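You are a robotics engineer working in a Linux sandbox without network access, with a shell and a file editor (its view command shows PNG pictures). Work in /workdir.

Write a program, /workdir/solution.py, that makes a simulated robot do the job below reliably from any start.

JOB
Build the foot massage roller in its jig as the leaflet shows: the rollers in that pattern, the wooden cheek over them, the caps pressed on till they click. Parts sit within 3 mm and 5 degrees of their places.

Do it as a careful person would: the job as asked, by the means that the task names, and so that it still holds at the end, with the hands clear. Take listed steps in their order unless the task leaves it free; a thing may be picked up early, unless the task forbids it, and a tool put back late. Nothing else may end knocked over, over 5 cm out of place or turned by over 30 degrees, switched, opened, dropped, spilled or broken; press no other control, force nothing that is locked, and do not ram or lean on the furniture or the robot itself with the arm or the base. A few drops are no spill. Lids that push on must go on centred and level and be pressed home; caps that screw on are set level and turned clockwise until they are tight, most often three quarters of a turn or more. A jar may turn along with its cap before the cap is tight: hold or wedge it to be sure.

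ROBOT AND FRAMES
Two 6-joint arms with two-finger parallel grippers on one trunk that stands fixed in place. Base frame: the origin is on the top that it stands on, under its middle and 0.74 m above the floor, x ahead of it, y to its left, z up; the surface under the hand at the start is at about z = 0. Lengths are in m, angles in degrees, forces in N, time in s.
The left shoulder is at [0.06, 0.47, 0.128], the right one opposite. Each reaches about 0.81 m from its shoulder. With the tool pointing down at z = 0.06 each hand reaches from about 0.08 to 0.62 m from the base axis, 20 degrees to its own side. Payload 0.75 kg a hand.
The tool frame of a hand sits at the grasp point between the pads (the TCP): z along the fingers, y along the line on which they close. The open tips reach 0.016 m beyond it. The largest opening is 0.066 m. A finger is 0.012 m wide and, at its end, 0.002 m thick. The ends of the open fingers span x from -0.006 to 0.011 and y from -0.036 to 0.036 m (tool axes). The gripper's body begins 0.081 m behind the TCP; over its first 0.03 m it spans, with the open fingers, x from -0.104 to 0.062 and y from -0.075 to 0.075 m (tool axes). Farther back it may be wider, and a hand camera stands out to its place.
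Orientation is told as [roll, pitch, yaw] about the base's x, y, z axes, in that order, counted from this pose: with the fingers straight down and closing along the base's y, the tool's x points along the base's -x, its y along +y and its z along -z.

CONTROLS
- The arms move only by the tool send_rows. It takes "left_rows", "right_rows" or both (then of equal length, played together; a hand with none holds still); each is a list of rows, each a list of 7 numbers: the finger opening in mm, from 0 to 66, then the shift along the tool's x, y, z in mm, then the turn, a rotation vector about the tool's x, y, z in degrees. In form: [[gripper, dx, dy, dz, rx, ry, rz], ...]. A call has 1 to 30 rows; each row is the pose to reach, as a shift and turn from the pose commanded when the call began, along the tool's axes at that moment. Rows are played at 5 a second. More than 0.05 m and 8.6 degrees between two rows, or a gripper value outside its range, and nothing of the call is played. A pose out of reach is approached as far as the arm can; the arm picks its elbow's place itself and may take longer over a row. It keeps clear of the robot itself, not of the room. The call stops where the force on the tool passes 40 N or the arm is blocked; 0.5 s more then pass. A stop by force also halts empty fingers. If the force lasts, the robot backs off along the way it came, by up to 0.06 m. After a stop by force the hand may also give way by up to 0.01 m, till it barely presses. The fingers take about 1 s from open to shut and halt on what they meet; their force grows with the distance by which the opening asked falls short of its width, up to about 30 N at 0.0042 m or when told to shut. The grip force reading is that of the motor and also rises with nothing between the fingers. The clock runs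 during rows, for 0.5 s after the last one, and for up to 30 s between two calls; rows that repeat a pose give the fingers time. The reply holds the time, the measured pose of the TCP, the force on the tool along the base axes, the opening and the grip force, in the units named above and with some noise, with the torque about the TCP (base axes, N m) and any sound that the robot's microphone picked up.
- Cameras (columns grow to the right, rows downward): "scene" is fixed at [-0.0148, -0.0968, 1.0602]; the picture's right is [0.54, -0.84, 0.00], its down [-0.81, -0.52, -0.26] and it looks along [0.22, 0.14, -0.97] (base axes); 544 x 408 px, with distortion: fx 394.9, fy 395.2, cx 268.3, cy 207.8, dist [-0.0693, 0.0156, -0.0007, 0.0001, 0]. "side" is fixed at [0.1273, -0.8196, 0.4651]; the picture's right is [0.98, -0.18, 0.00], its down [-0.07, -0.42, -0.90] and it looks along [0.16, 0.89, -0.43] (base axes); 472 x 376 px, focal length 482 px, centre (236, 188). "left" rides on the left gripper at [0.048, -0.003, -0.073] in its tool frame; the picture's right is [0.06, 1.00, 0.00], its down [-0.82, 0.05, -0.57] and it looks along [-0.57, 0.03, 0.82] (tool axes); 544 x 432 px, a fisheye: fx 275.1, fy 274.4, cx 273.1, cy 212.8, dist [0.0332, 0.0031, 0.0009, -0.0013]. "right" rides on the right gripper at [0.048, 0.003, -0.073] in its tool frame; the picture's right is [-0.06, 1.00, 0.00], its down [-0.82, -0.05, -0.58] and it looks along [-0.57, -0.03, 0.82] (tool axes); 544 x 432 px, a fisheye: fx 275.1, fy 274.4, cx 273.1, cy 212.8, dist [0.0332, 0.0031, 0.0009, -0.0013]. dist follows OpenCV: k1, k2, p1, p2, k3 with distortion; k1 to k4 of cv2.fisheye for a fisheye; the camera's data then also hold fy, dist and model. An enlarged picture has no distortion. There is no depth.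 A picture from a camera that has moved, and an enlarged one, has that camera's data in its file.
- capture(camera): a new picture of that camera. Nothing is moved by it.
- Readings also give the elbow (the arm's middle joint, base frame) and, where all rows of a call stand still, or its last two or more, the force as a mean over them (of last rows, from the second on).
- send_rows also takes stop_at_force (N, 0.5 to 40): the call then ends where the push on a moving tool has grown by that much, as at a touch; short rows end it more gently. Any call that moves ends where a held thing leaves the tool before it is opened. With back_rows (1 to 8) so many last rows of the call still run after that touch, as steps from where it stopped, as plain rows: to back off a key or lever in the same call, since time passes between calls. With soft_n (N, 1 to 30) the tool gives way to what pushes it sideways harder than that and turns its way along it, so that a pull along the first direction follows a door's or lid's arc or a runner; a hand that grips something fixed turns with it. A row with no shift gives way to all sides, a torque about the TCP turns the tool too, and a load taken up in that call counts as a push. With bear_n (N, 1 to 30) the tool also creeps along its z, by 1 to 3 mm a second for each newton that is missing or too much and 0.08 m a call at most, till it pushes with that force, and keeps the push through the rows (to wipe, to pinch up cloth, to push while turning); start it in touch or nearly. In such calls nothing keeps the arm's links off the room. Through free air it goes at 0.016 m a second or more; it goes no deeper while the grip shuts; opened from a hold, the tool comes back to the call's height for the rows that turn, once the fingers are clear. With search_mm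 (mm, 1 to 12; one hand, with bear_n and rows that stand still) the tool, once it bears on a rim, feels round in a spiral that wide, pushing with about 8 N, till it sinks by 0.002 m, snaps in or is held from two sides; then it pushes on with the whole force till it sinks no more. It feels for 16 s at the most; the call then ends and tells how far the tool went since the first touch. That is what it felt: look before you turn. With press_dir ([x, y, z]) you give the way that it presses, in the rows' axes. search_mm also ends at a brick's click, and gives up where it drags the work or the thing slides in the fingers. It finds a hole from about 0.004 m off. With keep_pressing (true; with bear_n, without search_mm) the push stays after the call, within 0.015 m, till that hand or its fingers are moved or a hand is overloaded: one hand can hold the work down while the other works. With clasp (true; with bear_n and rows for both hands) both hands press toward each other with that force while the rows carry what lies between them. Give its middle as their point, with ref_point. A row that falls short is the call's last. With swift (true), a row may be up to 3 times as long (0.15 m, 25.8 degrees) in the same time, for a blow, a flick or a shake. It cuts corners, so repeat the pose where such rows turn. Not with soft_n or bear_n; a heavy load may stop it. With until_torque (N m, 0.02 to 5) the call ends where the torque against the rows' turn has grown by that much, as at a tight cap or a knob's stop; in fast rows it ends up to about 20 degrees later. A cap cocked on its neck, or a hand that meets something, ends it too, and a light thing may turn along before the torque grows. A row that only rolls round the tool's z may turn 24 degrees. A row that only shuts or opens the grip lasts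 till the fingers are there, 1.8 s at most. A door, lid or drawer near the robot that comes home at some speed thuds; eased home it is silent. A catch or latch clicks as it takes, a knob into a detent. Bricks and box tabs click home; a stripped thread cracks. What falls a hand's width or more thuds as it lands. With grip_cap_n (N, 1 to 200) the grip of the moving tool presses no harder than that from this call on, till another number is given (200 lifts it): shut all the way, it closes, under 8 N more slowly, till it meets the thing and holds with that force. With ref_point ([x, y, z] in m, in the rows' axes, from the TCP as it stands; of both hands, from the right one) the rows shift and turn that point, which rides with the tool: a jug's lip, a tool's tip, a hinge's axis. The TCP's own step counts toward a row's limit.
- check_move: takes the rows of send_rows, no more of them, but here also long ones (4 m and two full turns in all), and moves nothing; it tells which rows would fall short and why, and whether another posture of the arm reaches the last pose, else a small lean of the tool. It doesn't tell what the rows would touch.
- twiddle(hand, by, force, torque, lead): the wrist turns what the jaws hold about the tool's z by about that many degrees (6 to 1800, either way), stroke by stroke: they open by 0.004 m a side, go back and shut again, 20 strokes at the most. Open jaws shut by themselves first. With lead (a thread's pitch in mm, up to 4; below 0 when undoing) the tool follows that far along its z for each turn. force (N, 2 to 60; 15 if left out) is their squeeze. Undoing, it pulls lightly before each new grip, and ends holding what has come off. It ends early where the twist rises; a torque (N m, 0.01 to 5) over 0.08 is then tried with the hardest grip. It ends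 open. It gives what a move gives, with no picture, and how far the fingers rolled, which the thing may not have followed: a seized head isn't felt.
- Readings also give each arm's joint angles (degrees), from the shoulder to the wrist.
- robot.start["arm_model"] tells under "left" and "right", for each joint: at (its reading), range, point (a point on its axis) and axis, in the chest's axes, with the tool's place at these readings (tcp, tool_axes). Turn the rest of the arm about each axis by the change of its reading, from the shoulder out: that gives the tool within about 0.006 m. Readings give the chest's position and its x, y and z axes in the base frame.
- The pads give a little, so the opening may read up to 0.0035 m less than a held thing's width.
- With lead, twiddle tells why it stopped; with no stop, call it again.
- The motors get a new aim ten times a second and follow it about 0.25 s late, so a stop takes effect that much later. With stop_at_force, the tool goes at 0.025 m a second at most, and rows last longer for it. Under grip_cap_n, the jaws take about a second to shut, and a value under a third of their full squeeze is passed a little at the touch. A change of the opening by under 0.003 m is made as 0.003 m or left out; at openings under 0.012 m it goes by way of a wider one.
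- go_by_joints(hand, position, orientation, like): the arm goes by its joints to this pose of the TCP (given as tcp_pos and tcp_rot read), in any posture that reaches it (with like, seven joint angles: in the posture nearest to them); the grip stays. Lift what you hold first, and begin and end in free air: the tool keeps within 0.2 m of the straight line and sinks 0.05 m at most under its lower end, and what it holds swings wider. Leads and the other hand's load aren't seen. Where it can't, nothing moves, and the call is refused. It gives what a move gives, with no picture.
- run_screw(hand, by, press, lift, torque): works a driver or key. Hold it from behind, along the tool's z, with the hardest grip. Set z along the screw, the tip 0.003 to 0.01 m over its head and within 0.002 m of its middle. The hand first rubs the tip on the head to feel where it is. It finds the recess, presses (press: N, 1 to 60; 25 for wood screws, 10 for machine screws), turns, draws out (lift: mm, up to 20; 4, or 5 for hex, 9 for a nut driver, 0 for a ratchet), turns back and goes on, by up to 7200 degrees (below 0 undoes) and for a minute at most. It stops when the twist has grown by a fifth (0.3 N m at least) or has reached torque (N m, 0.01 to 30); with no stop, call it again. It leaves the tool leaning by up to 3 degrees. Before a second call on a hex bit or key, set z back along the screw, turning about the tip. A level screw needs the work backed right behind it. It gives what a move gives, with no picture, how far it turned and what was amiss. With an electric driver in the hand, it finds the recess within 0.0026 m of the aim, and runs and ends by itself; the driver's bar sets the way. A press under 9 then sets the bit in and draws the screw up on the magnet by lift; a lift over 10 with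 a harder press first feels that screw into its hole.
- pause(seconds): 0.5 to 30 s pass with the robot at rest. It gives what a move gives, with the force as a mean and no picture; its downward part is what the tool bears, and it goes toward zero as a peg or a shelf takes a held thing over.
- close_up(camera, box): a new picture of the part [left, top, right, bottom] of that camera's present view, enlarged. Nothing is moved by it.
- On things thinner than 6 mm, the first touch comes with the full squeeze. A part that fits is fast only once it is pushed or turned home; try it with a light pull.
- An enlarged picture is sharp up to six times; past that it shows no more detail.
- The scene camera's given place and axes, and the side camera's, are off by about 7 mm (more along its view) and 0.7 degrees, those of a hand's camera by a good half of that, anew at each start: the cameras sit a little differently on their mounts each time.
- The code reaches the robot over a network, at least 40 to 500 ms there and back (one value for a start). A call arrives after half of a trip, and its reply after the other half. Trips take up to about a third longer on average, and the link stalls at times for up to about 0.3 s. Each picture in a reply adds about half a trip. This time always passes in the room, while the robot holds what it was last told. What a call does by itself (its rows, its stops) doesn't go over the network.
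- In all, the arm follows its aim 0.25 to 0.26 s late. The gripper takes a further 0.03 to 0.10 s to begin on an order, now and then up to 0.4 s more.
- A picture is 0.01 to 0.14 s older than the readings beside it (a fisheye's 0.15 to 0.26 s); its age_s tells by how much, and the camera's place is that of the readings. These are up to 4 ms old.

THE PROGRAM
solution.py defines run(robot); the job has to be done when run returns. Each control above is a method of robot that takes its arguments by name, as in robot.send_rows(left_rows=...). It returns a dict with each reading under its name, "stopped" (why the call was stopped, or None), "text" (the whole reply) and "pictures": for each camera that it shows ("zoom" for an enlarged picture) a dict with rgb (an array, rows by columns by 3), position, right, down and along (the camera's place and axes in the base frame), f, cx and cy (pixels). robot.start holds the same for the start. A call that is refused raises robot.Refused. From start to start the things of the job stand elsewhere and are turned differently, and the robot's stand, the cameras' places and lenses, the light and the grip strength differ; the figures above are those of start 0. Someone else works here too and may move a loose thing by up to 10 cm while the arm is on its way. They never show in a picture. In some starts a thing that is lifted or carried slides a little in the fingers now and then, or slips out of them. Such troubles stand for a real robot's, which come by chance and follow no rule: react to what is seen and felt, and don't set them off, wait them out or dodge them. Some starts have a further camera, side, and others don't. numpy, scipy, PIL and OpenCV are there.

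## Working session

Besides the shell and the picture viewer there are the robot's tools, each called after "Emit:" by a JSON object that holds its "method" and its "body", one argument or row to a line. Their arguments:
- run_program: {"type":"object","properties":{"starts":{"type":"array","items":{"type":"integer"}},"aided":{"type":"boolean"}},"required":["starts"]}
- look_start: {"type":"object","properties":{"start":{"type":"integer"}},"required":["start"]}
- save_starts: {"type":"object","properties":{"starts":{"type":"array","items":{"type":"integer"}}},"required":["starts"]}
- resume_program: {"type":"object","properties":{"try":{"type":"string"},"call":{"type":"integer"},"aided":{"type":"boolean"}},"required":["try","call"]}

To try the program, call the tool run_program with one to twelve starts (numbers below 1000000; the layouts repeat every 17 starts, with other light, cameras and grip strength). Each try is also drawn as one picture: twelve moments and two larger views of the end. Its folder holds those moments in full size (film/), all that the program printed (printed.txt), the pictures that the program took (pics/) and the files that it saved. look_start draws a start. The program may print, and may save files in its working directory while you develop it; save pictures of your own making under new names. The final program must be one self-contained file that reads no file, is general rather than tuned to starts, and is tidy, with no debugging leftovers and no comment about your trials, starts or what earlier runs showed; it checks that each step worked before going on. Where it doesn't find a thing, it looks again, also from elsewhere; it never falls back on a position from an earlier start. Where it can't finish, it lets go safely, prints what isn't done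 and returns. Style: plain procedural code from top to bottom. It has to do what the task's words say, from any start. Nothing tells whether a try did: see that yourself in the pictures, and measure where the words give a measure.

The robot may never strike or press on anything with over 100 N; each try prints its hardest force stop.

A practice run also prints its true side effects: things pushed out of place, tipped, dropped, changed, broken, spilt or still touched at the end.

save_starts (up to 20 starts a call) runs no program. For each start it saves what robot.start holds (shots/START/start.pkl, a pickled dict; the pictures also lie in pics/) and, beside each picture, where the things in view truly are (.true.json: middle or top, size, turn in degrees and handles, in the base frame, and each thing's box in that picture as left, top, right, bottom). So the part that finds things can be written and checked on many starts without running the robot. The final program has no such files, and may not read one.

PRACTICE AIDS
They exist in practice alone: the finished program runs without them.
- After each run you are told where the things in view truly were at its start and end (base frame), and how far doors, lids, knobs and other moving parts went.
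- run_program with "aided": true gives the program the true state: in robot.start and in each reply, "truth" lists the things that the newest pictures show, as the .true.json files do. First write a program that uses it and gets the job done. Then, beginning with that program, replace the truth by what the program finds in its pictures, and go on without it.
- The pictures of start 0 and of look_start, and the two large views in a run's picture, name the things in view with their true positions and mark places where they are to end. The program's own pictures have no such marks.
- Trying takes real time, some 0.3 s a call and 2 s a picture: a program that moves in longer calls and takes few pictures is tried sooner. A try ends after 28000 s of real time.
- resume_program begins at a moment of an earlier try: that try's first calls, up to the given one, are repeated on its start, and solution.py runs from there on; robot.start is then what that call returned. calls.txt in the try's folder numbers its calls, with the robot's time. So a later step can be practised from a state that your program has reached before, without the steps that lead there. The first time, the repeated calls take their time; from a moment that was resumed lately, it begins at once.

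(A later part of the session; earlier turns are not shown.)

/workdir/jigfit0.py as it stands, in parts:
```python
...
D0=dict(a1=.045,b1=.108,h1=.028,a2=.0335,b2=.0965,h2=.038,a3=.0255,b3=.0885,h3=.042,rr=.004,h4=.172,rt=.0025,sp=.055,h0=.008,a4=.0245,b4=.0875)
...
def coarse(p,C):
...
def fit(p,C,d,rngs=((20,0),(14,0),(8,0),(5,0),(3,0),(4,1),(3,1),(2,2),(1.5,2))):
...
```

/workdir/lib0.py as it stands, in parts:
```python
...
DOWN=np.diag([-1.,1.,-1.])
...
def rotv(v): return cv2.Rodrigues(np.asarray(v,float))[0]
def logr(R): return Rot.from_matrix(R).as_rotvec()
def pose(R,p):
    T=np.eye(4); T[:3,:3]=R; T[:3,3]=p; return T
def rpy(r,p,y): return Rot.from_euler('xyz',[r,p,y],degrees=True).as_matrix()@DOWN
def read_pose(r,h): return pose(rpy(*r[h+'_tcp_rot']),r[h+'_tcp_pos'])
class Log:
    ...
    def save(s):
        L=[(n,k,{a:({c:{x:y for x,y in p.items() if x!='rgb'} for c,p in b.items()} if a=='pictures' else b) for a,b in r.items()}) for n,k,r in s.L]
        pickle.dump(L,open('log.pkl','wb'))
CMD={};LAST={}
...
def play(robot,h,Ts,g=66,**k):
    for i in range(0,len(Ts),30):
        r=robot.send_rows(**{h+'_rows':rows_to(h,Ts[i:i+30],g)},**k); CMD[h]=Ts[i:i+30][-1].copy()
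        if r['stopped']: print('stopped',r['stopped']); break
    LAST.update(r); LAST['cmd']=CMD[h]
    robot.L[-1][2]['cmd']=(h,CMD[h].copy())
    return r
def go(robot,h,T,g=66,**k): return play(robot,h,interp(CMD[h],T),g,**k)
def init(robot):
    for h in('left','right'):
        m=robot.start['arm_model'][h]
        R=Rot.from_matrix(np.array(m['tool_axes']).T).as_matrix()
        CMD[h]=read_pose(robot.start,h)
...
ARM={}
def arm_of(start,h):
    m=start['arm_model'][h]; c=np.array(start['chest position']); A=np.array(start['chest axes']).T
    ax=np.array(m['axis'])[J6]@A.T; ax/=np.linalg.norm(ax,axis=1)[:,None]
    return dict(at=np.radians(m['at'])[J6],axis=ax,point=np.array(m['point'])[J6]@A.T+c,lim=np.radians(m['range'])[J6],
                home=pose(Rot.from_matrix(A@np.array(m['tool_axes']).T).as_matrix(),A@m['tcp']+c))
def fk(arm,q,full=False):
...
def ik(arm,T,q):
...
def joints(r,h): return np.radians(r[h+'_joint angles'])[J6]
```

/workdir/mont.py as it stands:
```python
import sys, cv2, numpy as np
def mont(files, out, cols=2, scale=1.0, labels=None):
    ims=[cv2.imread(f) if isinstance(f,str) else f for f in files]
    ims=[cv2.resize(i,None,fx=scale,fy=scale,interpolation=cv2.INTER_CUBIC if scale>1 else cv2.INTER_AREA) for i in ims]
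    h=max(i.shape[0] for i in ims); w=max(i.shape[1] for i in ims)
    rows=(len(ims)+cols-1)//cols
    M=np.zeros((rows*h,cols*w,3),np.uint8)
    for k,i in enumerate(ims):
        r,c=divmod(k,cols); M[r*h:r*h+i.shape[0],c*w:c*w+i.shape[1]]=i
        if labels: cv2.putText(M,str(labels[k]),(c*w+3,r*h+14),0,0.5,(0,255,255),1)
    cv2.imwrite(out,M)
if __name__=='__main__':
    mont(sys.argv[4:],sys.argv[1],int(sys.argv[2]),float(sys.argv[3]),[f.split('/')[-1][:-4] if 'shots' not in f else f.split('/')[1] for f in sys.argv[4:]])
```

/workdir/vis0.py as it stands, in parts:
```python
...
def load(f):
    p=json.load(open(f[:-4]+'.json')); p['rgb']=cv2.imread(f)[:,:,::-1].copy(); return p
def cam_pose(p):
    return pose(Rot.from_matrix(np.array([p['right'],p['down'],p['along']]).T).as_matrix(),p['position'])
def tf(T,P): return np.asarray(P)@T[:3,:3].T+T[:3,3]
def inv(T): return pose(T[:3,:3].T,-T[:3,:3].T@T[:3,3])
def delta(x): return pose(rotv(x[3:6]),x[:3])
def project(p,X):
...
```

View /workdir/v/a.png

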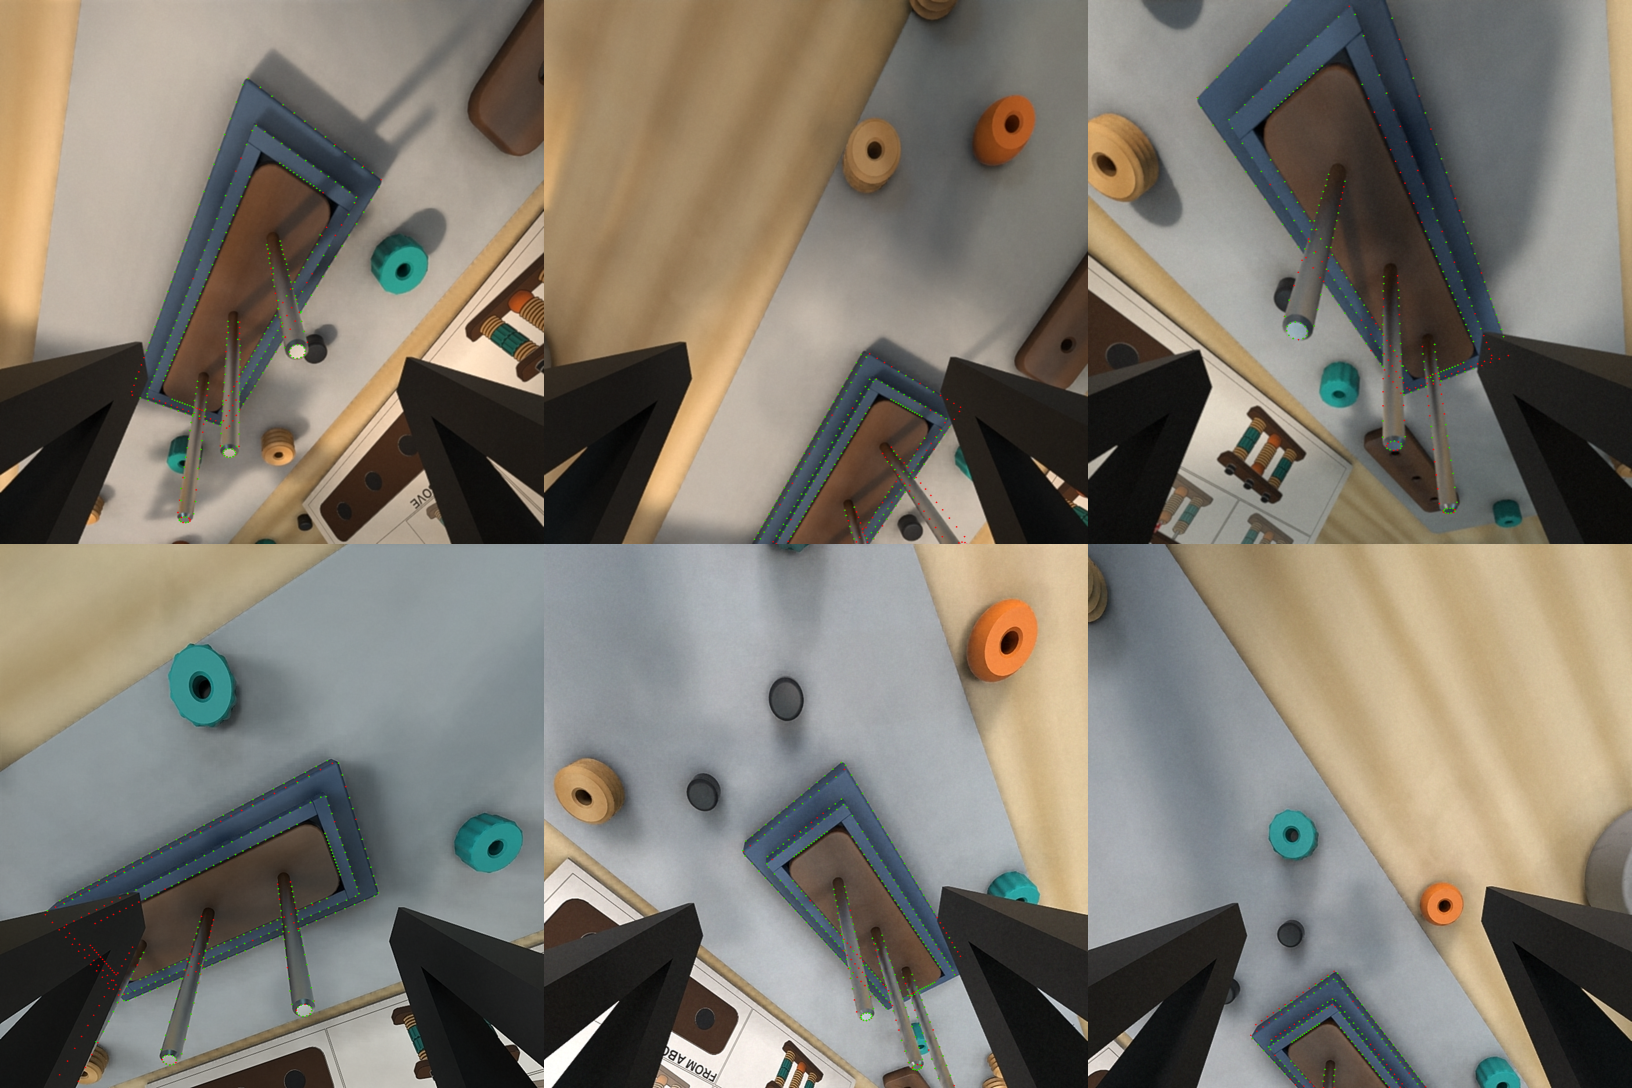

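```bash
cd /workdir
sed -i "s/^D0=.*/D0=dict(a1=.045,b1=.110,h1=.027,a2=.0335,b2=.09655,h2=.03855,a3=.0258,b3=.0889,h3=.0404,rr=.004,h4=.1718,rt=.00267,sp=.055,h0=.008,a4=.0256,b4=.0889)/" jigfit0.py
cat > t4.py <<'E'
from jigfit0 import *
import sys
out=pickle.load(open('jf.pkl','rb'))
def grav(arm,q):
    T,J,pts=fk(arm,q,True); com=[(pts[1]+pts[2])/2,(pts[2]+pts[3])/2,(pts[3]+pts[4])/2,(pts[4]+pts[5])/2,pts[5]+.02*T[:3,2]]; m=[.8,.32,.41,.12,.75]; first=[1,2,3,4,5]
    return np.array([sum(mm*J[3:,j]@np.cross(c-pts[j],[0,0,-9.81]) for c,mm,f in zip(com,m,first) if f>=j) for j in range(6)])
DATA={}
for run,J in(('004_start0',[.3,.031]),('004_start3',[.285,0.03])):
  L=pickle.load(open(f'runs/{run}/log.pkl','rb'))
  for h in('left','right'):
    arm=arm_of(L[0][2],h); V=[]; qp=None
    for i,(n,k,r) in enumerate(L):
        if n=='pause': rd=r
        if n=='capture' and k['camera']==h:
            f=f'runs/{run}/pics/{i:03d}_{h}.png'; p=load(f); T=read_pose(rd,h); q=ik(arm,T,joints(rd,h))[0]
            V.append(dict(f=f,p=p,q=q,M=inv(T)@cam_pose(p),C=out[f][0],g=grav(arm,q),T=T,dir=np.sign(q-qp)*(abs(q-qp)>.01) if qp is not None else 0*q)); qp=q
    def pred(x,v):
        q=v['q']+x[3:9]+x[15:21]*v['g']+x[21:27]*v['dir']
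        return inv(pose(rotv([0,0,x[2]]),[J[0]+x[0],J[1]+x[1],0]))@fk(arm,q)@v['M']@delta(x[9:15])
    for name,sg in(('offs',[1e-6,1e-6]),('offs+sag',[.02,1e-6]),('offs+sag+back',[.02,.01])):
        sig=np.r_[.02,.02,.1,[.05]*6,[.004]*3,[.007]*3,[sg[0]]*6,[sg[1]]*6]
        x=np.zeros(27)
        for it in range(3 if name=='offs' else 1):
            def res(x):
                r=[]
                for v in V:
                    D=v['C']@inv(pred(x,v)); c=np.array([0,0,.1]); r.append(np.r_[(tf(D,c)-c)/.0005,logr(D[:3,:3])/.003])
                return np.r_[np.concatenate(r),x/sig]
            s=least_squares(res,x,loss='soft_l1',x_scale=sig); x=s.x
            if name=='offs':
                for v in V: v['C'],v['m']=fit(v['p'],pred(x,v),D0,((8,0),(5,0),(3,1),(2,2),(1.5,2)) if it==0 else ((4,1),(3,1),(2,2),(1.5,2)))
        R=res(x)[:-27].reshape(-1,6)*[.5,.5,.5,.172,.172,.172]
        print(run,h,name,'rms',np.sqrt((R**2).mean(0)).round(2),'med',np.median(abs(R),0).round(2))
    print('  jig',x[:2]*1000,np.degrees(x[2]),'offs',np.degrees(x[3:9]).round(1),'cam',(x[9:12]*1000).round(1),np.degrees(x[12:15]).round(2),'sag',np.degrees(x[15:21]).round(2),'back',np.degrees(x[21:27]).round(2))
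    if run=='004_start0' and h=='left': print(R.round(2))
    DATA[run,h]=(arm,V,J)
pickle.dump(DATA,open('kin.pkl','wb'))
E
python3 t4.py
```

```text
Traceback (most recent call last):
  File "/workdir/t4.py", line 15, in <module>
    f=f'runs/{run}/pics/{i:03d}_{h}.png'; p=load(f); T=read_pose(rd,h); q=ik(arm,T,joints(rd,h))[0]
                                            ~~~~^^^
  File "/workdir/vis0.py", line 6, in load
    p=json.load(open(f[:-4]+'.json')); p['rgb']=cv2.imread(f)[:,:,::-1].copy(); return p
                ~~~~^^^^^^^^^^^^^^^^
FileNotFoundError: [Errno 2] No such file or directory: 'runs/004_start0/pics/010_left.json'
```

```bash
cd /workdir; python3 - <<'E'
s=open('t4.py').read()
s=s.replace("V=[]; qp=None","V=[]; qp=None; FS=[f for f in sorted(glob.glob(f'runs/{run}/pics/*_{h}.png')) if '/000_' not in f]").replace("f=f'runs/{run}/pics/{i:03d}_{h}.png';","f=FS[len(V)];")
open('t4.py','w').write(s)
E
head -12 runs/004_start0/calls.txt | tr '\n' ';'; python3 t4.py
```

```text
1 1.6 s go_by_joints;2 3.6 s go_by_joints;3 3.7 s capture;4 6.3 s send_rows;5 7.3 s pause;6 7.4 s capture;7 7.5 s close_up;8 8.5 s send_rows;9 9.6 s pause;10 9.6 s capture;11 11.0 s send_rows;12 12.1 s pause;004_start0 left offs rms [0.37 0.99 0.39 0.3  0.36 0.06] med [0.17 0.24 0.14 0.05 0.06 0.04]
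004_start0 left offs+sag rms [0.51 0.81 0.46 0.3  0.34 0.06] med [0.15 0.18 0.2  0.06 0.07 0.04]
004_start0 left offs+sag+back rms [0.52 0.77 0.39 0.29 0.35 0.06] med [0.17 0.17 0.19 0.07 0.06 0.04]
  jig [2.721 1.317] 0.2933337164169651 offs [ 0.6  0.6 -0.1 -3.6  0.8 -3.5] cam [-0.4  3.   3.6] [-0.03 -0.01  0.05] sag [ 0.   -0.01 -0.11  0.52 -0.22 -0.  ] back [-0.01 -0.03  0.01  0.01  0.01  0.02]
[[ 0.05 -0.12 -0.29  0.03 -0.    0.07]
 [ 0.16 -0.17 -0.28 -0.01 -0.    0.02]
 [ 0.18 -0.09  0.29 -0.04  0.03  0.02]
 [ 0.04 -0.1   0.01 -0.01 -0.01  0.05]
 [-0.06 -0.31 -0.1   0.03  0.05  0.02]
 [-0.02 -0.1  -0.07 -0.03 -0.   -0.  ]
 [ 0.35  0.16  0.   -0.07  0.01  0.07]
 [ 0.32 -0.21 -0.24 -0.03 -0.01 -0.03]
 [-0.04 -0.17 -0.18 -0.11 -0.06  0.02]
 [-0.14  0.04  0.21  0.08  0.07 -0.05]
 [-0.26 -0.43  0.04 -0.16  0.14 -0.  ]
 [-0.47 -0.06 -0.07  0.09  0.11 -0.06]
 [-0.09 -0.64 -0.28  0.07  0.14  0.04]
 [ 0.07  0.43  0.31 -0.14  0.02 -0.09]
 [-0.23 -0.07  0.13 -0.06  0.29  0.02]
 [-0.21  0.25 -0.13  0.06 -0.23 -0.02]
 [-0.07  2.41  0.27  0.28  0.69 -0.1 ]
 [-0.42  2.21 -0.13  1.24 -0.09  0.02]
 [ 0.21  0.28  1.52  0.1  -0.13 -0.12]
 [ 2.11  0.07  0.25 -0.06  1.3   0.09]]
004_start0 right offs rms [0.32 1.64 0.49 0.29 0.5  0.16] med [0.18 0.5  0.16 0.09 0.05 0.06]
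004_start0 right offs+sag rms [0.36 1.56 0.55 0.3  0.47 0.16] med [0.16 0.4  0.17 0.13 0.06 0.05]
004_start0 right offs+sag+back rms [0.39 1.55 0.49 0.3  0.47 0.14] med [0.15 0.36 0.26 0.11 0.07 0.06]
  jig [ 5.004 -2.509] 0.3664086340197675 offs [ 1.1  0.1  0.4 -3.1 -2.8 -1.5] cam [4.9 3.3 9.2] [-0.13  0.14  0.03] sag [-0.    0.04 -0.05  0.29 -0.41 -0.  ] back [ 0.01 -0.    0.03 -0.02  0.01  0.08]
004_start3 left offs rms [0.47 0.58 0.57 0.28 0.42 0.11] med [0.15 0.27 0.13 0.04 0.03 0.02]
004_start3 left offs+sag rms [0.63 0.49 0.56 0.27 0.41 0.11] med [0.09 0.19 0.18 0.04 0.03 0.03]
004_start3 left offs+sag+back rms [0.62 0.48 0.57 0.27 0.41 0.1 ] med [0.1  0.16 0.21 0.04 0.03 0.04]
  jig [12.247 -3.778] -0.9047677202425087 offs [ 1.2  0.7  0.  -1.6 -0.2  2.3] cam [1.9 1.1 2.3] [-0.12 -0.44 -0.35] sag [ 0.   -0.02 -0.14  0.32 -0.16  0.  ] back [-0.   -0.02  0.03 -0.    0.02  0.02]
004_start3 right offs rms [0.45 1.02 0.49 0.33 0.41 0.16] med [0.17 0.38 0.14 0.07 0.03 0.02]
004_start3 right offs+sag rms [0.61 0.88 0.49 0.32 0.39 0.15] med [0.17 0.29 0.22 0.04 0.04 0.02]
004_start3 right offs+sag+back rms [0.61 0.85 0.48 0.32 0.39 0.15] med [0.18 0.26 0.26 0.04 0.05 0.03]
  jig [4.21  7.002] 0.9542142415527167 offs [-0.   0.5 -0.3  2.6  1.7  1.4] cam [ 0.1  3.3 -2.1] [-0.27 -0.    0.03] sag [-0.   -0.01 -0.12  0.49 -0.33 -0.  ] back [ 0.01 -0.02  0.    0.   -0.02  0.04]
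```

```bash
cd /workdir
cat > t5.py <<'E'
from jigfit0 import *
from mont import mont
ims=[]
for s in range(17):
    p=pickle.load(open(f'shots/{s}/start.pkl','rb'))['pictures']['scene']; C=cam_pose(p)
    C2=coarse(p,inv(pose(np.eye(3),[.3,0,0]))@C); J=C@inv(C2)
    ys,xs=np.meshgrid(np.arange(.7,-.7,-.0033),np.arange(.8,-.15,-.0033))
    uv=project(p,tf(inv(C),np.c_[xs.ravel(),ys.ravel(),np.full(xs.size,.004)])).astype(np.float32).reshape(*xs.shape,2)
    im=cv2.remap(p['rgb'][:,:,::-1].copy(),uv[...,0],uv[...,1],cv2.INTER_LINEAR)
    for x in(0,.46): cv2.line(im,(0,int((.8-x)/.0033)),(1000,int((.8-x)/.0033)),(0,0,255),1)
    cv2.line(im,(int(.7/.0033),0),(int(.7/.0033),1000),(0,0,255),1)
    ims.append(im); print(s,(J[:2,3]*1000).round(),np.degrees(logr(J[:3,:3]))[2].round(),end='; ')
mont(ims[:16],'v/a.png',4,1,list(range(17)))
E
python3 t5.py
cat > exp.py <<'E'
def run(robot):
    robot=Log(robot); init(robot)
    np.set_printoptions(suppress=True,linewidth=200)
    for h in('left','right'): ARM[h]=arm_of(robot.start,h)
    for h,s in(('left',1),('right',-1)):
        r=robot.go_by_joints(hand=h,position=[0.25,0.45*s,0.25],orientation=[0,0,0]); CMD[h]=pose(rpy(0,0,0),[0.25,0.45*s,0.25])
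    h='right'
    cam=robot.start['pictures']['scene']
    def zoom(P,half):
        d=np.array(P)-cam['position']; u=cam['cx']+cam['f']*d@cam['right']/(d@cam['along']); v=cam['cy']+cam['f']*d@cam['down']/(d@cam['along'])
        robot.close_up(camera='scene',box=[int(u-half),int(v-half),int(u+half),int(v+half)])
    P=np.array([0.27,-0.02,0.33])
    d=P-cam['position']; d/=np.linalg.norm(d)
    z=np.array([0.42,0.9,0]); z-=d*(z@d); z/=np.linalg.norm(z)
    for roll,g in((0,34),(90,34),(180,34)):
        x=d; R=np.array([x,np.cross(z,x),z]).T@rotv([0,0,np.radians(roll-0 if roll<170 else -165)])
        e=Rot.from_matrix(R@DOWN).as_euler('xyz',degrees=True)
        try: r=robot.go_by_joints(hand=h,position=P.tolist(),orientation=e.tolist()); CMD[h]=pose(R,P)
        except robot.Refused as ex: print(ex); continue
        play(robot,h,[CMD[h]]*3,g); robot.pause(seconds=.5); zoom(P-0.08*z,65)
    r=robot.go_by_joints(hand=h,position=[0.25,-.3,0.25],orientation=[0,0,45]); CMD[h]=pose(rpy(0,0,45),[0.25,-.3,0.25])
    for P in ([0.252,-0.271],[0.385,-0.331],[0.323,-0.137],[0.207,-0.218]):
        for pit in(0,-30):
            T=pose(rpy(0,pit,45),[*P,0.06]); U=T.copy(); U[2,3]=.12
            go(robot,h,U); go(robot,h,T); robot.pause(seconds=.5); robot.close_up(camera=h,box=[180,50,360,230] if pit==0 else [180,20,360,200]); go(robot,h,U)
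    for g in (66,50,34,20):
        play(robot,h,[U]*3,g); robot.pause(seconds=.5); robot.capture(camera=h)
    robot.save()
E
cat lib0.py exp.py > solution.py
```

```text
0 [302.  34.] 0.0; 1 [256. -22.] 0.0; 2 [280. -60.] 0.0; 3 [298.  24.] -2.0; 4 [250.  59.] 2.0; 5 [250.  -6.] 4.0; 6 [297.  25.] 0.0; 7 [296.  24.] 0.0; 8 [280.  30.] 0.0; 9 [297. -60.] 2.0; 10 [288.  48.] 0.0; 11 [311.  29.] -2.0; 12 [300.  59.] 2.0; 13 [293.  34.] 2.0; 14 [300. -60.] 0.0; 15 [300.  30.] 0.0; 16 [298.  46.] 0.0; 
```

View /workdir/v/a.png

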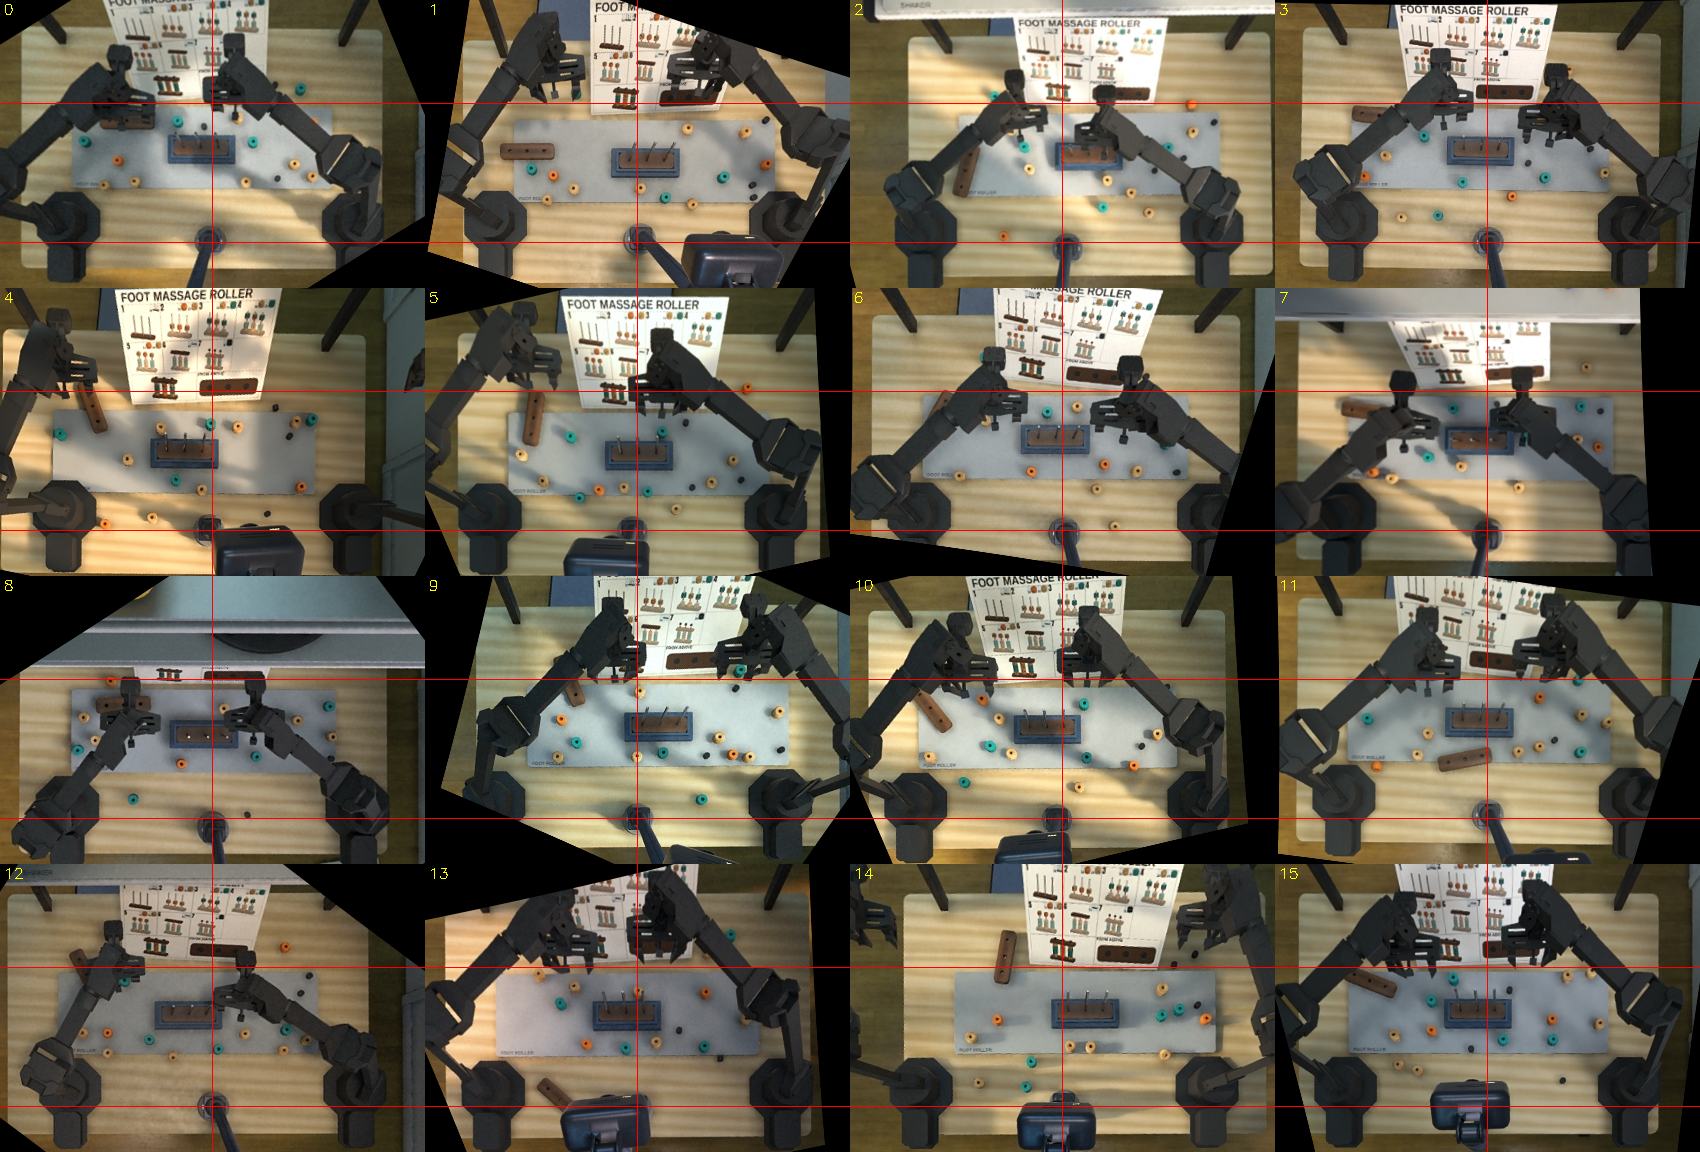

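Emit:
{"method": "run_program", "body": {
  "starts": [0]
}}

```text
start 0: the program ran to its end; ended at 51 s after 58 calls; force stops 0; side effects: none; picture: runs/005_start0/film.png
truly, at the start (base frame, m): ridged wooden roller middle [0.193, 0.246, 0.021], turned 169.0 degrees; orange barrel roller middle [0.385, -0.331, 0.021], turned 146.0 degrees; ridged wooden roller middle [0.403, -0.086, 0.021], turned 88.0 degrees; teal fluted roller middle [0.322, 0.409, 0.021], turned 41.0 degrees; ridged wooden roller middle [0.212, -0.329, 0.021], turned -18.0 degrees; teal fluted roller middle [0.389, 0.108, 0.021], turned 102.0 degrees; teal fluted roller middle [0.501, -0.293, 0.013], turned -8.0 degrees; ridged wooden roller middle [0.18, 0.344, 0.021], turned 8.0 degrees; teal fluted roller middle [0.323, -0.137, 0.021], turned -171.0 degrees; ridged wooden roller middle [0.252, -0.271, 0.021], turned 108.0 degrees; orange barrel roller middle [0.26, 0.301, 0.021], turned -43.0 degrees; ridged wooden roller middle [0.193, -0.114, 0.021], turned -110.0 degrees; dark wooden cheek middle [0.392, 0.275, 0.015], turned -90.0 degrees; black end cap middle [0.517, -0.21, 0.008], turned 14.0 degrees; black end cap middle [0.376, 0.023, 0.016], turned -5.0 degrees; black end cap middle [0.207, -0.218, 0.016], turned -144.0 degrees
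truly, at the end (base frame, m): ridged wooden roller middle [0.193, 0.246, 0.021], turned 169.0 degrees; orange barrel roller middle [0.385, -0.331, 0.021], turned 146.0 degrees; ridged wooden roller middle [0.403, -0.086, 0.021], turned 88.0 degrees; teal fluted roller middle [0.322, 0.409, 0.021], turned 41.0 degrees; ridged wooden roller middle [0.212, -0.329, 0.021], turned -18.0 degrees; teal fluted roller middle [0.389, 0.108, 0.021], turned 102.0 degrees; teal fluted roller middle [0.501, -0.293, 0.013], turned -8.0 degrees; ridged wooden roller middle [0.18, 0.344, 0.021], turned 8.0 degrees; teal fluted roller middle [0.323, -0.137, 0.021], turned -171.0 degrees; ridged wooden roller middle [0.252, -0.271, 0.021], turned 108.0 degrees; orange barrel roller middle [0.26, 0.301, 0.021], turned -43.0 degrees; ridged wooden roller middle [0.193, -0.114, 0.021], turned -110.0 degrees; dark wooden cheek middle [0.392, 0.275, 0.015], turned -90.0 degrees; black end cap middle [0.517, -0.21, 0.008], turned 14.0 degrees; black end cap middle [0.376, 0.023, 0.016], turned -5.0 degrees; black end cap middle [0.207, -0.218, 0.016], turned -144.0 degrees
it found no way there; nothing moved
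it found no way there; nothing moved
it found no way there; nothing moved
```

```bash
cd /workdir
cd runs/005_start0/pics; python3 ../../../mont.py ../../../v/a.png 4 0.8 $(ls *_zoom.png); python3 ../../../mont.py ../../../v/b.png 4 0.8 $(ls *_right.png | tail -4)
```

```text
(no output)
```

View /workdir/v/a.png

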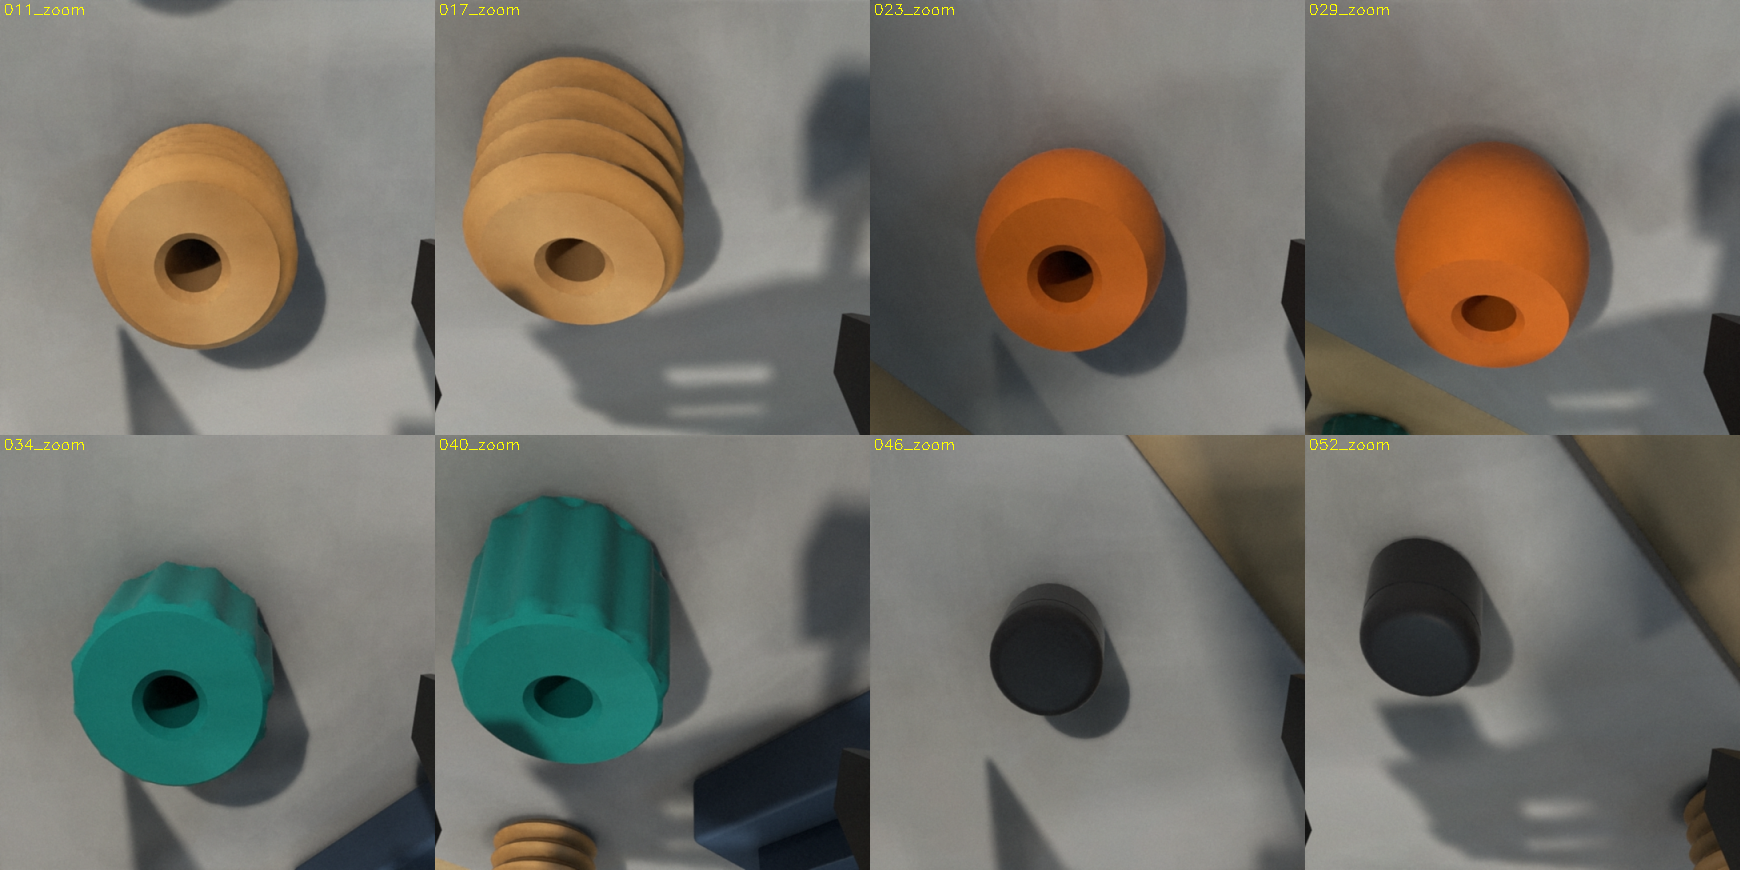

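View /workdir/v/b.png

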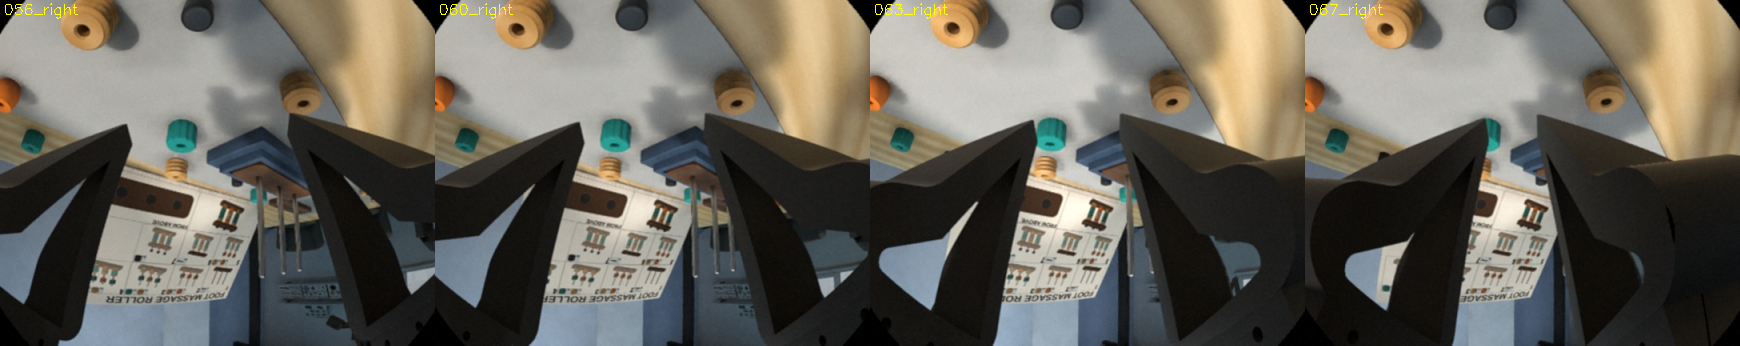

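```bash
cd /workdir; cat > t6.py <<'E'
from vis0 import *
def grav(arm,q):
    T,J,pts=fk(arm,q,True); com=[(pts[1]+pts[2])/2,(pts[2]+pts[3])/2,(pts[3]+pts[4])/2,(pts[4]+pts[5])/2,pts[5]+.02*T[:3,2]]; m=[.8,.32,.41,.12,.75]; first=[1,2,3,4,5]
    return np.array([sum(mm*J[3:,j]@np.cross(c-pts[j],[0,0,-9.81]) for c,mm,f in zip(com,m,first) if f>=j) for j in range(6)])
for run in('004_start0','004_start3','005_start0'):
  L=pickle.load(open(f'runs/{run}/log.pkl','rb'))
  for h in('left','right'):
    arm=arm_of(L[0][2],h); R=[];prev=None
    for i,(n,k,r) in enumerate(L):
        if n=='send_rows' and r['cmd'][0]==h:
            rr=L[i+1][2] if i+1<len(L) and L[i+1][0]=='pause' else r
            q=ik(arm,read_pose(rr,h),joints(rr,h))[0]; q0=ik(arm,read_pose(r,h),joints(r,h))[0]; qc=ik(arm,r['cmd'][1],q)[0]
            rows=k[h+'_rows']
            if prev is not None and len(rows)>1:
                D=pose(rotv(np.radians(rows[-2][4:])),np.array(rows[-2][1:4])/1000); qb=ik(arm,prev@D,qc)[0]
                R.append((np.degrees(qc-q),np.degrees(qc-qb),grav(arm,q),np.degrees(q-q0)))
            prev=r['cmd'][1]
    if not R: continue
    E,D,G,S=map(np.array,zip(*R)); print(run,h,len(E),'late drift',abs(S).max(0).round(2))
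    for j in range(6):
        m=abs(D[:,j])>0.7
        if m.sum()<5: continue
        s=np.sign(D[m,j]); A=np.c_[s,G[m,j],s*abs(G[m,j]),0*s+1]
        x=np.linalg.solve(A.T@A+np.diag([0,.3,3,3 if j in(1,2) else .01]),A.T@E[m,j]); print('  j',j,m.sum(),x.round(3),'res',(E[m,j]-A@x).std().round(2),'g',G[m,j].min().round(1),G[m,j].max().round(1))
E
python3 t6.py
```

```text
004_start0 left 27 late drift [0.18 0.28 0.61 0.27 0.54 0.16]
  j 0 10 [ 0.273  0.     0.    -0.14 ] res 0.3 g 0.0 0.0
  j 1 20 [ 0.295 -0.167  0.059  0.116] res 0.28 g 1.8 7.1
  j 2 22 [ 0.815 -0.141 -0.082  0.022] res 0.37 g 3.7 4.3
  j 3 9 [ 0.135 -0.237  0.023 -0.007] res 0.14 g -0.2 0.2
  j 4 21 [ 0.253  0.384 -0.038  0.07 ] res 0.24 g -0.3 0.5
  j 5 19 [ 0.277 -0.    -0.    -0.007] res 0.33 g -0.0 0.0
004_start0 right 27 late drift [0.17 0.18 0.28 0.3  0.28 0.19]
  j 0 10 [ 0.211  0.     0.    -0.08 ] res 0.27 g 0.0 0.0
  j 1 20 [ 0.046 -0.143  0.083 -0.   ] res 0.32 g 1.8 7.1
  j 2 23 [ 0.237 -0.172  0.052  0.008] res 0.47 g 3.6 4.3
  j 3 9 [ 0.206 -0.236  0.024  0.044] res 0.15 g -0.2 0.2
  j 4 21 [0.252 0.449 0.019 0.186] res 0.42 g -0.3 0.5
  j 5 19 [ 0.217 -0.    -0.    -0.127] res 0.22 g -0.0 0.0
004_start3 left 27 late drift [0.11 0.22 0.34 0.3  0.28 0.2 ]
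  j 0 10 [ 0.101  0.     0.    -0.038] res 0.2 g 0.0 0.0
  j 1 20 [ 0.202 -0.164  0.06   0.089] res 0.32 g 1.8 7.1
  j 2 22 [ 0.397 -0.119  0.012 -0.008] res 0.53 g 3.7 4.3
  j 3 9 [ 0.182 -0.247  0.025  0.074] res 0.15 g -0.2 0.2
  j 4 21 [0.236 0.097 0.007 0.075] res 0.37 g -0.3 0.5
  j 5 19 [ 0.276 -0.     0.    -0.002] res 0.16 g -0.0 0.0
004_start3 right 27 late drift [0.1  0.33 0.58 0.22 0.47 0.18]
  j 0 10 [ 0.185  0.     0.    -0.009] res 0.3 g 0.0 0.0
  j 1 20 [ 0.201 -0.131  0.076 -0.056] res 0.2 g 1.8 7.1
  j 2 23 [ 0.219 -0.12   0.083 -0.02 ] res 0.41 g 3.6 4.3
  j 3 9 [ 0.228  0.015 -0.     0.038] res 0.24 g -0.2 0.2
  j 4 21 [ 0.291 -0.549  0.034 -0.021] res 0.25 g -0.3 0.5
  j 5 19 [0.326 0.    0.    0.087] res 0.39 g -0.0 0.0
005_start0 right 27 late drift [0.1  0.14 0.21 0.69 0.42 0.53]
  j 0 5 [-0.004  0.     0.    -0.154] res 0.13 g 0.0 0.0
  j 1 23 [-0.114 -0.103  0.154 -0.201] res 0.2 g 2.2 6.5
  j 2 23 [ 0.408 -0.155  0.034 -0.084] res 0.35 g 3.1 4.0
  j 3 12 [ 0.129  0.567  0.058 -0.139] res 0.56 g -0.2 0.2
  j 4 23 [ 0.321 -0.61  -0.027  0.265] res 0.35 g -0.0 0.5
  j 5 13 [-0.06   0.     0.     0.147] res 0.76 g -0.0 0.0
```

```bash
cd /workdir; cat > exp.py <<'E'
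def run(robot):
    robot=Log(robot); init(robot)
    np.set_printoptions(suppress=True,linewidth=200,precision=2)
    for h in('left','right'): ARM[h]=arm_of(robot.start,h)
    for h,s in(('left',1),('right',-1)):
        r=robot.go_by_joints(hand=h,position=[0.25,0.45*s,0.25],orientation=[0,0,0]); CMD[h]=pose(rpy(0,0,0),[0.25,0.45*s,0.25])
    h='right'; arm=ARM[h]; f=open('out.txt','w')
    T=pose(rpy(0,-15,60),[0.29,-0.03,0.23]); q0=ik(arm,T,joints(r,h))[0]
    r=go(robot,h,T)
    def est(r):
        q=joints(r,h); F,J,_=fk(arm,q,True); M=read_pose(r,h); e=np.r_[M[:3,3]-F[:3,3],logr(M[:3,:3]@F[:3,:3].T)]
        W=np.diag([1/1e-4]*3+[1/6e-4]*3); return q+np.linalg.solve((W@J).T@(W@J)+np.eye(6)/6e-4**2,(W@J).T@W@e)
    print('go',np.degrees(est(r)-q0),file=f)
    for i in range(4): r=robot.pause(seconds=.5); print('pause',np.degrees(est(r)-q0),r[h+'_joint angles'],r[h+'_tcp_pos'],file=f)
    for d in list(np.arange(0,2.1,.2))+list(np.arange(1.8,-1.7,-.2))+list(np.arange(-1.4,.5,.2)):
        r=play(robot,h,[fk(arm,q0+np.radians(d))]); a=np.degrees(est(r)-q0); r=robot.pause(seconds=.5); print('%5.1f'%d,a,np.degrees(est(r)-q0)-a,file=f)
    cam=robot.start['pictures']['scene']
    def zoom(P,half):
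        d=np.array(P)-cam['position']; u=cam['cx']+cam['f']*d@cam['right']/(d@cam['along']); v=cam['cy']+cam['f']*d@cam['down']/(d@cam['along'])
        robot.close_up(camera='scene',box=[int(u-half),int(v-half),int(u+half),int(v+half)])
    P=np.array([0.27,-0.02,0.33])
    d=P-cam['position']; d/=np.linalg.norm(d)
    z=np.array([0.30,0.9,0]); z-=d*(z@d); z/=np.linalg.norm(z)
    go(robot,h,pose(rpy(0,-15,60),P))
    for roll,g in((0,34),(90,34),(-90,34)):
        x=d; R=np.array([x,np.cross(z,x),z]).T@rotv([0,0,np.radians(roll)])
        if roll<0: go(robot,h,pose(np.array([x,np.cross(z,x),z]).T,P),g)
        r=go(robot,h,pose(R,P),g); print(r['text'],file=f) if roll==0 else 0
        robot.pause(seconds=.5); zoom(P-0.08*z,65)
    robot.save()
E
cat lib0.py exp.py > solution.py
```

```text
(no output)
```

Emit:
{"method": "run_program", "body": {
  "starts": [0]
}}

```text
start 0: the program ran to its end; ended at 98 s after 96 calls; force stops 0; side effects: none; picture: runs/006_start0/film.png
truly, at the start (base frame, m): ridged wooden roller middle [0.193, 0.246, 0.021], turned 169.0 degrees; orange barrel roller middle [0.385, -0.331, 0.021], turned 146.0 degrees; ridged wooden roller middle [0.403, -0.086, 0.021], turned 88.0 degrees; teal fluted roller middle [0.322, 0.409, 0.021], turned 41.0 degrees; ridged wooden roller middle [0.212, -0.329, 0.021], turned -18.0 degrees; teal fluted roller middle [0.389, 0.108, 0.021], turned 102.0 degrees; teal fluted roller middle [0.501, -0.293, 0.013], turned -8.0 degrees; ridged wooden roller middle [0.18, 0.344, 0.021], turned 8.0 degrees; teal fluted roller middle [0.323, -0.137, 0.021], turned -171.0 degrees; ridged wooden roller middle [0.252, -0.271, 0.021], turned 108.0 degrees; orange barrel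 roller middle [0.26, 0.301, 0.021], turned -43.0 degrees; ridged wooden roller middle [0.193, -0.114, 0.021], turned -110.0 degrees; dark wooden cheek middle [0.392, 0.275, 0.015], turned -90.0 degrees; black end cap middle [0.517, -0.21, 0.008], turned 14.0 degrees; black end cap middle [0.376, 0.023, 0.016], turned -5.0 degrees; black end cap middle [0.207, -0.218, 0.016], turned -144.0 degrees
truly, at the end (base frame, m): ridged wooden roller middle [0.193, 0.246, 0.021], turned 169.0 degrees; orange barrel roller middle [0.385, -0.331, 0.021], turned 146.0 degrees; ridged wooden roller middle [0.403, -0.086, 0.021], turned 88.0 degrees; teal fluted roller middle [0.322, 0.409, 0.021], turned 41.0 degrees; ridged wooden roller middle [0.212, -0.329, 0.021], turned -18.0 degrees; teal fluted roller middle [0.389, 0.108, 0.021], turned 102.0 degrees; teal fluted roller middle [0.501, -0.293, 0.013], turned -8.0 degrees; ridged wooden roller middle [0.18, 0.344, 0.021], turned 8.0 degrees; teal fluted roller middle [0.323, -0.137, 0.021], turned -171.0 degrees; ridged wooden roller middle [0.252, -0.271, 0.021], turned 108.0 degrees; orange barrel roller middle [0.26, 0.301, 0.021], turned -43.0 degrees; ridged wooden roller middle [0.193, -0.114, 0.021], turned -110.0 degrees; dark wooden cheek middle [0.392, 0.275, 0.015], turned -90.0 degrees; black end cap middle [0.517, -0.21, 0.008], turned 14.0 degrees; black end cap middle [0.376, 0.023, 0.016], turned -5.0 degrees; black end cap middle [0.207, -0.218, 0.016], turned -144.0 degrees
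```

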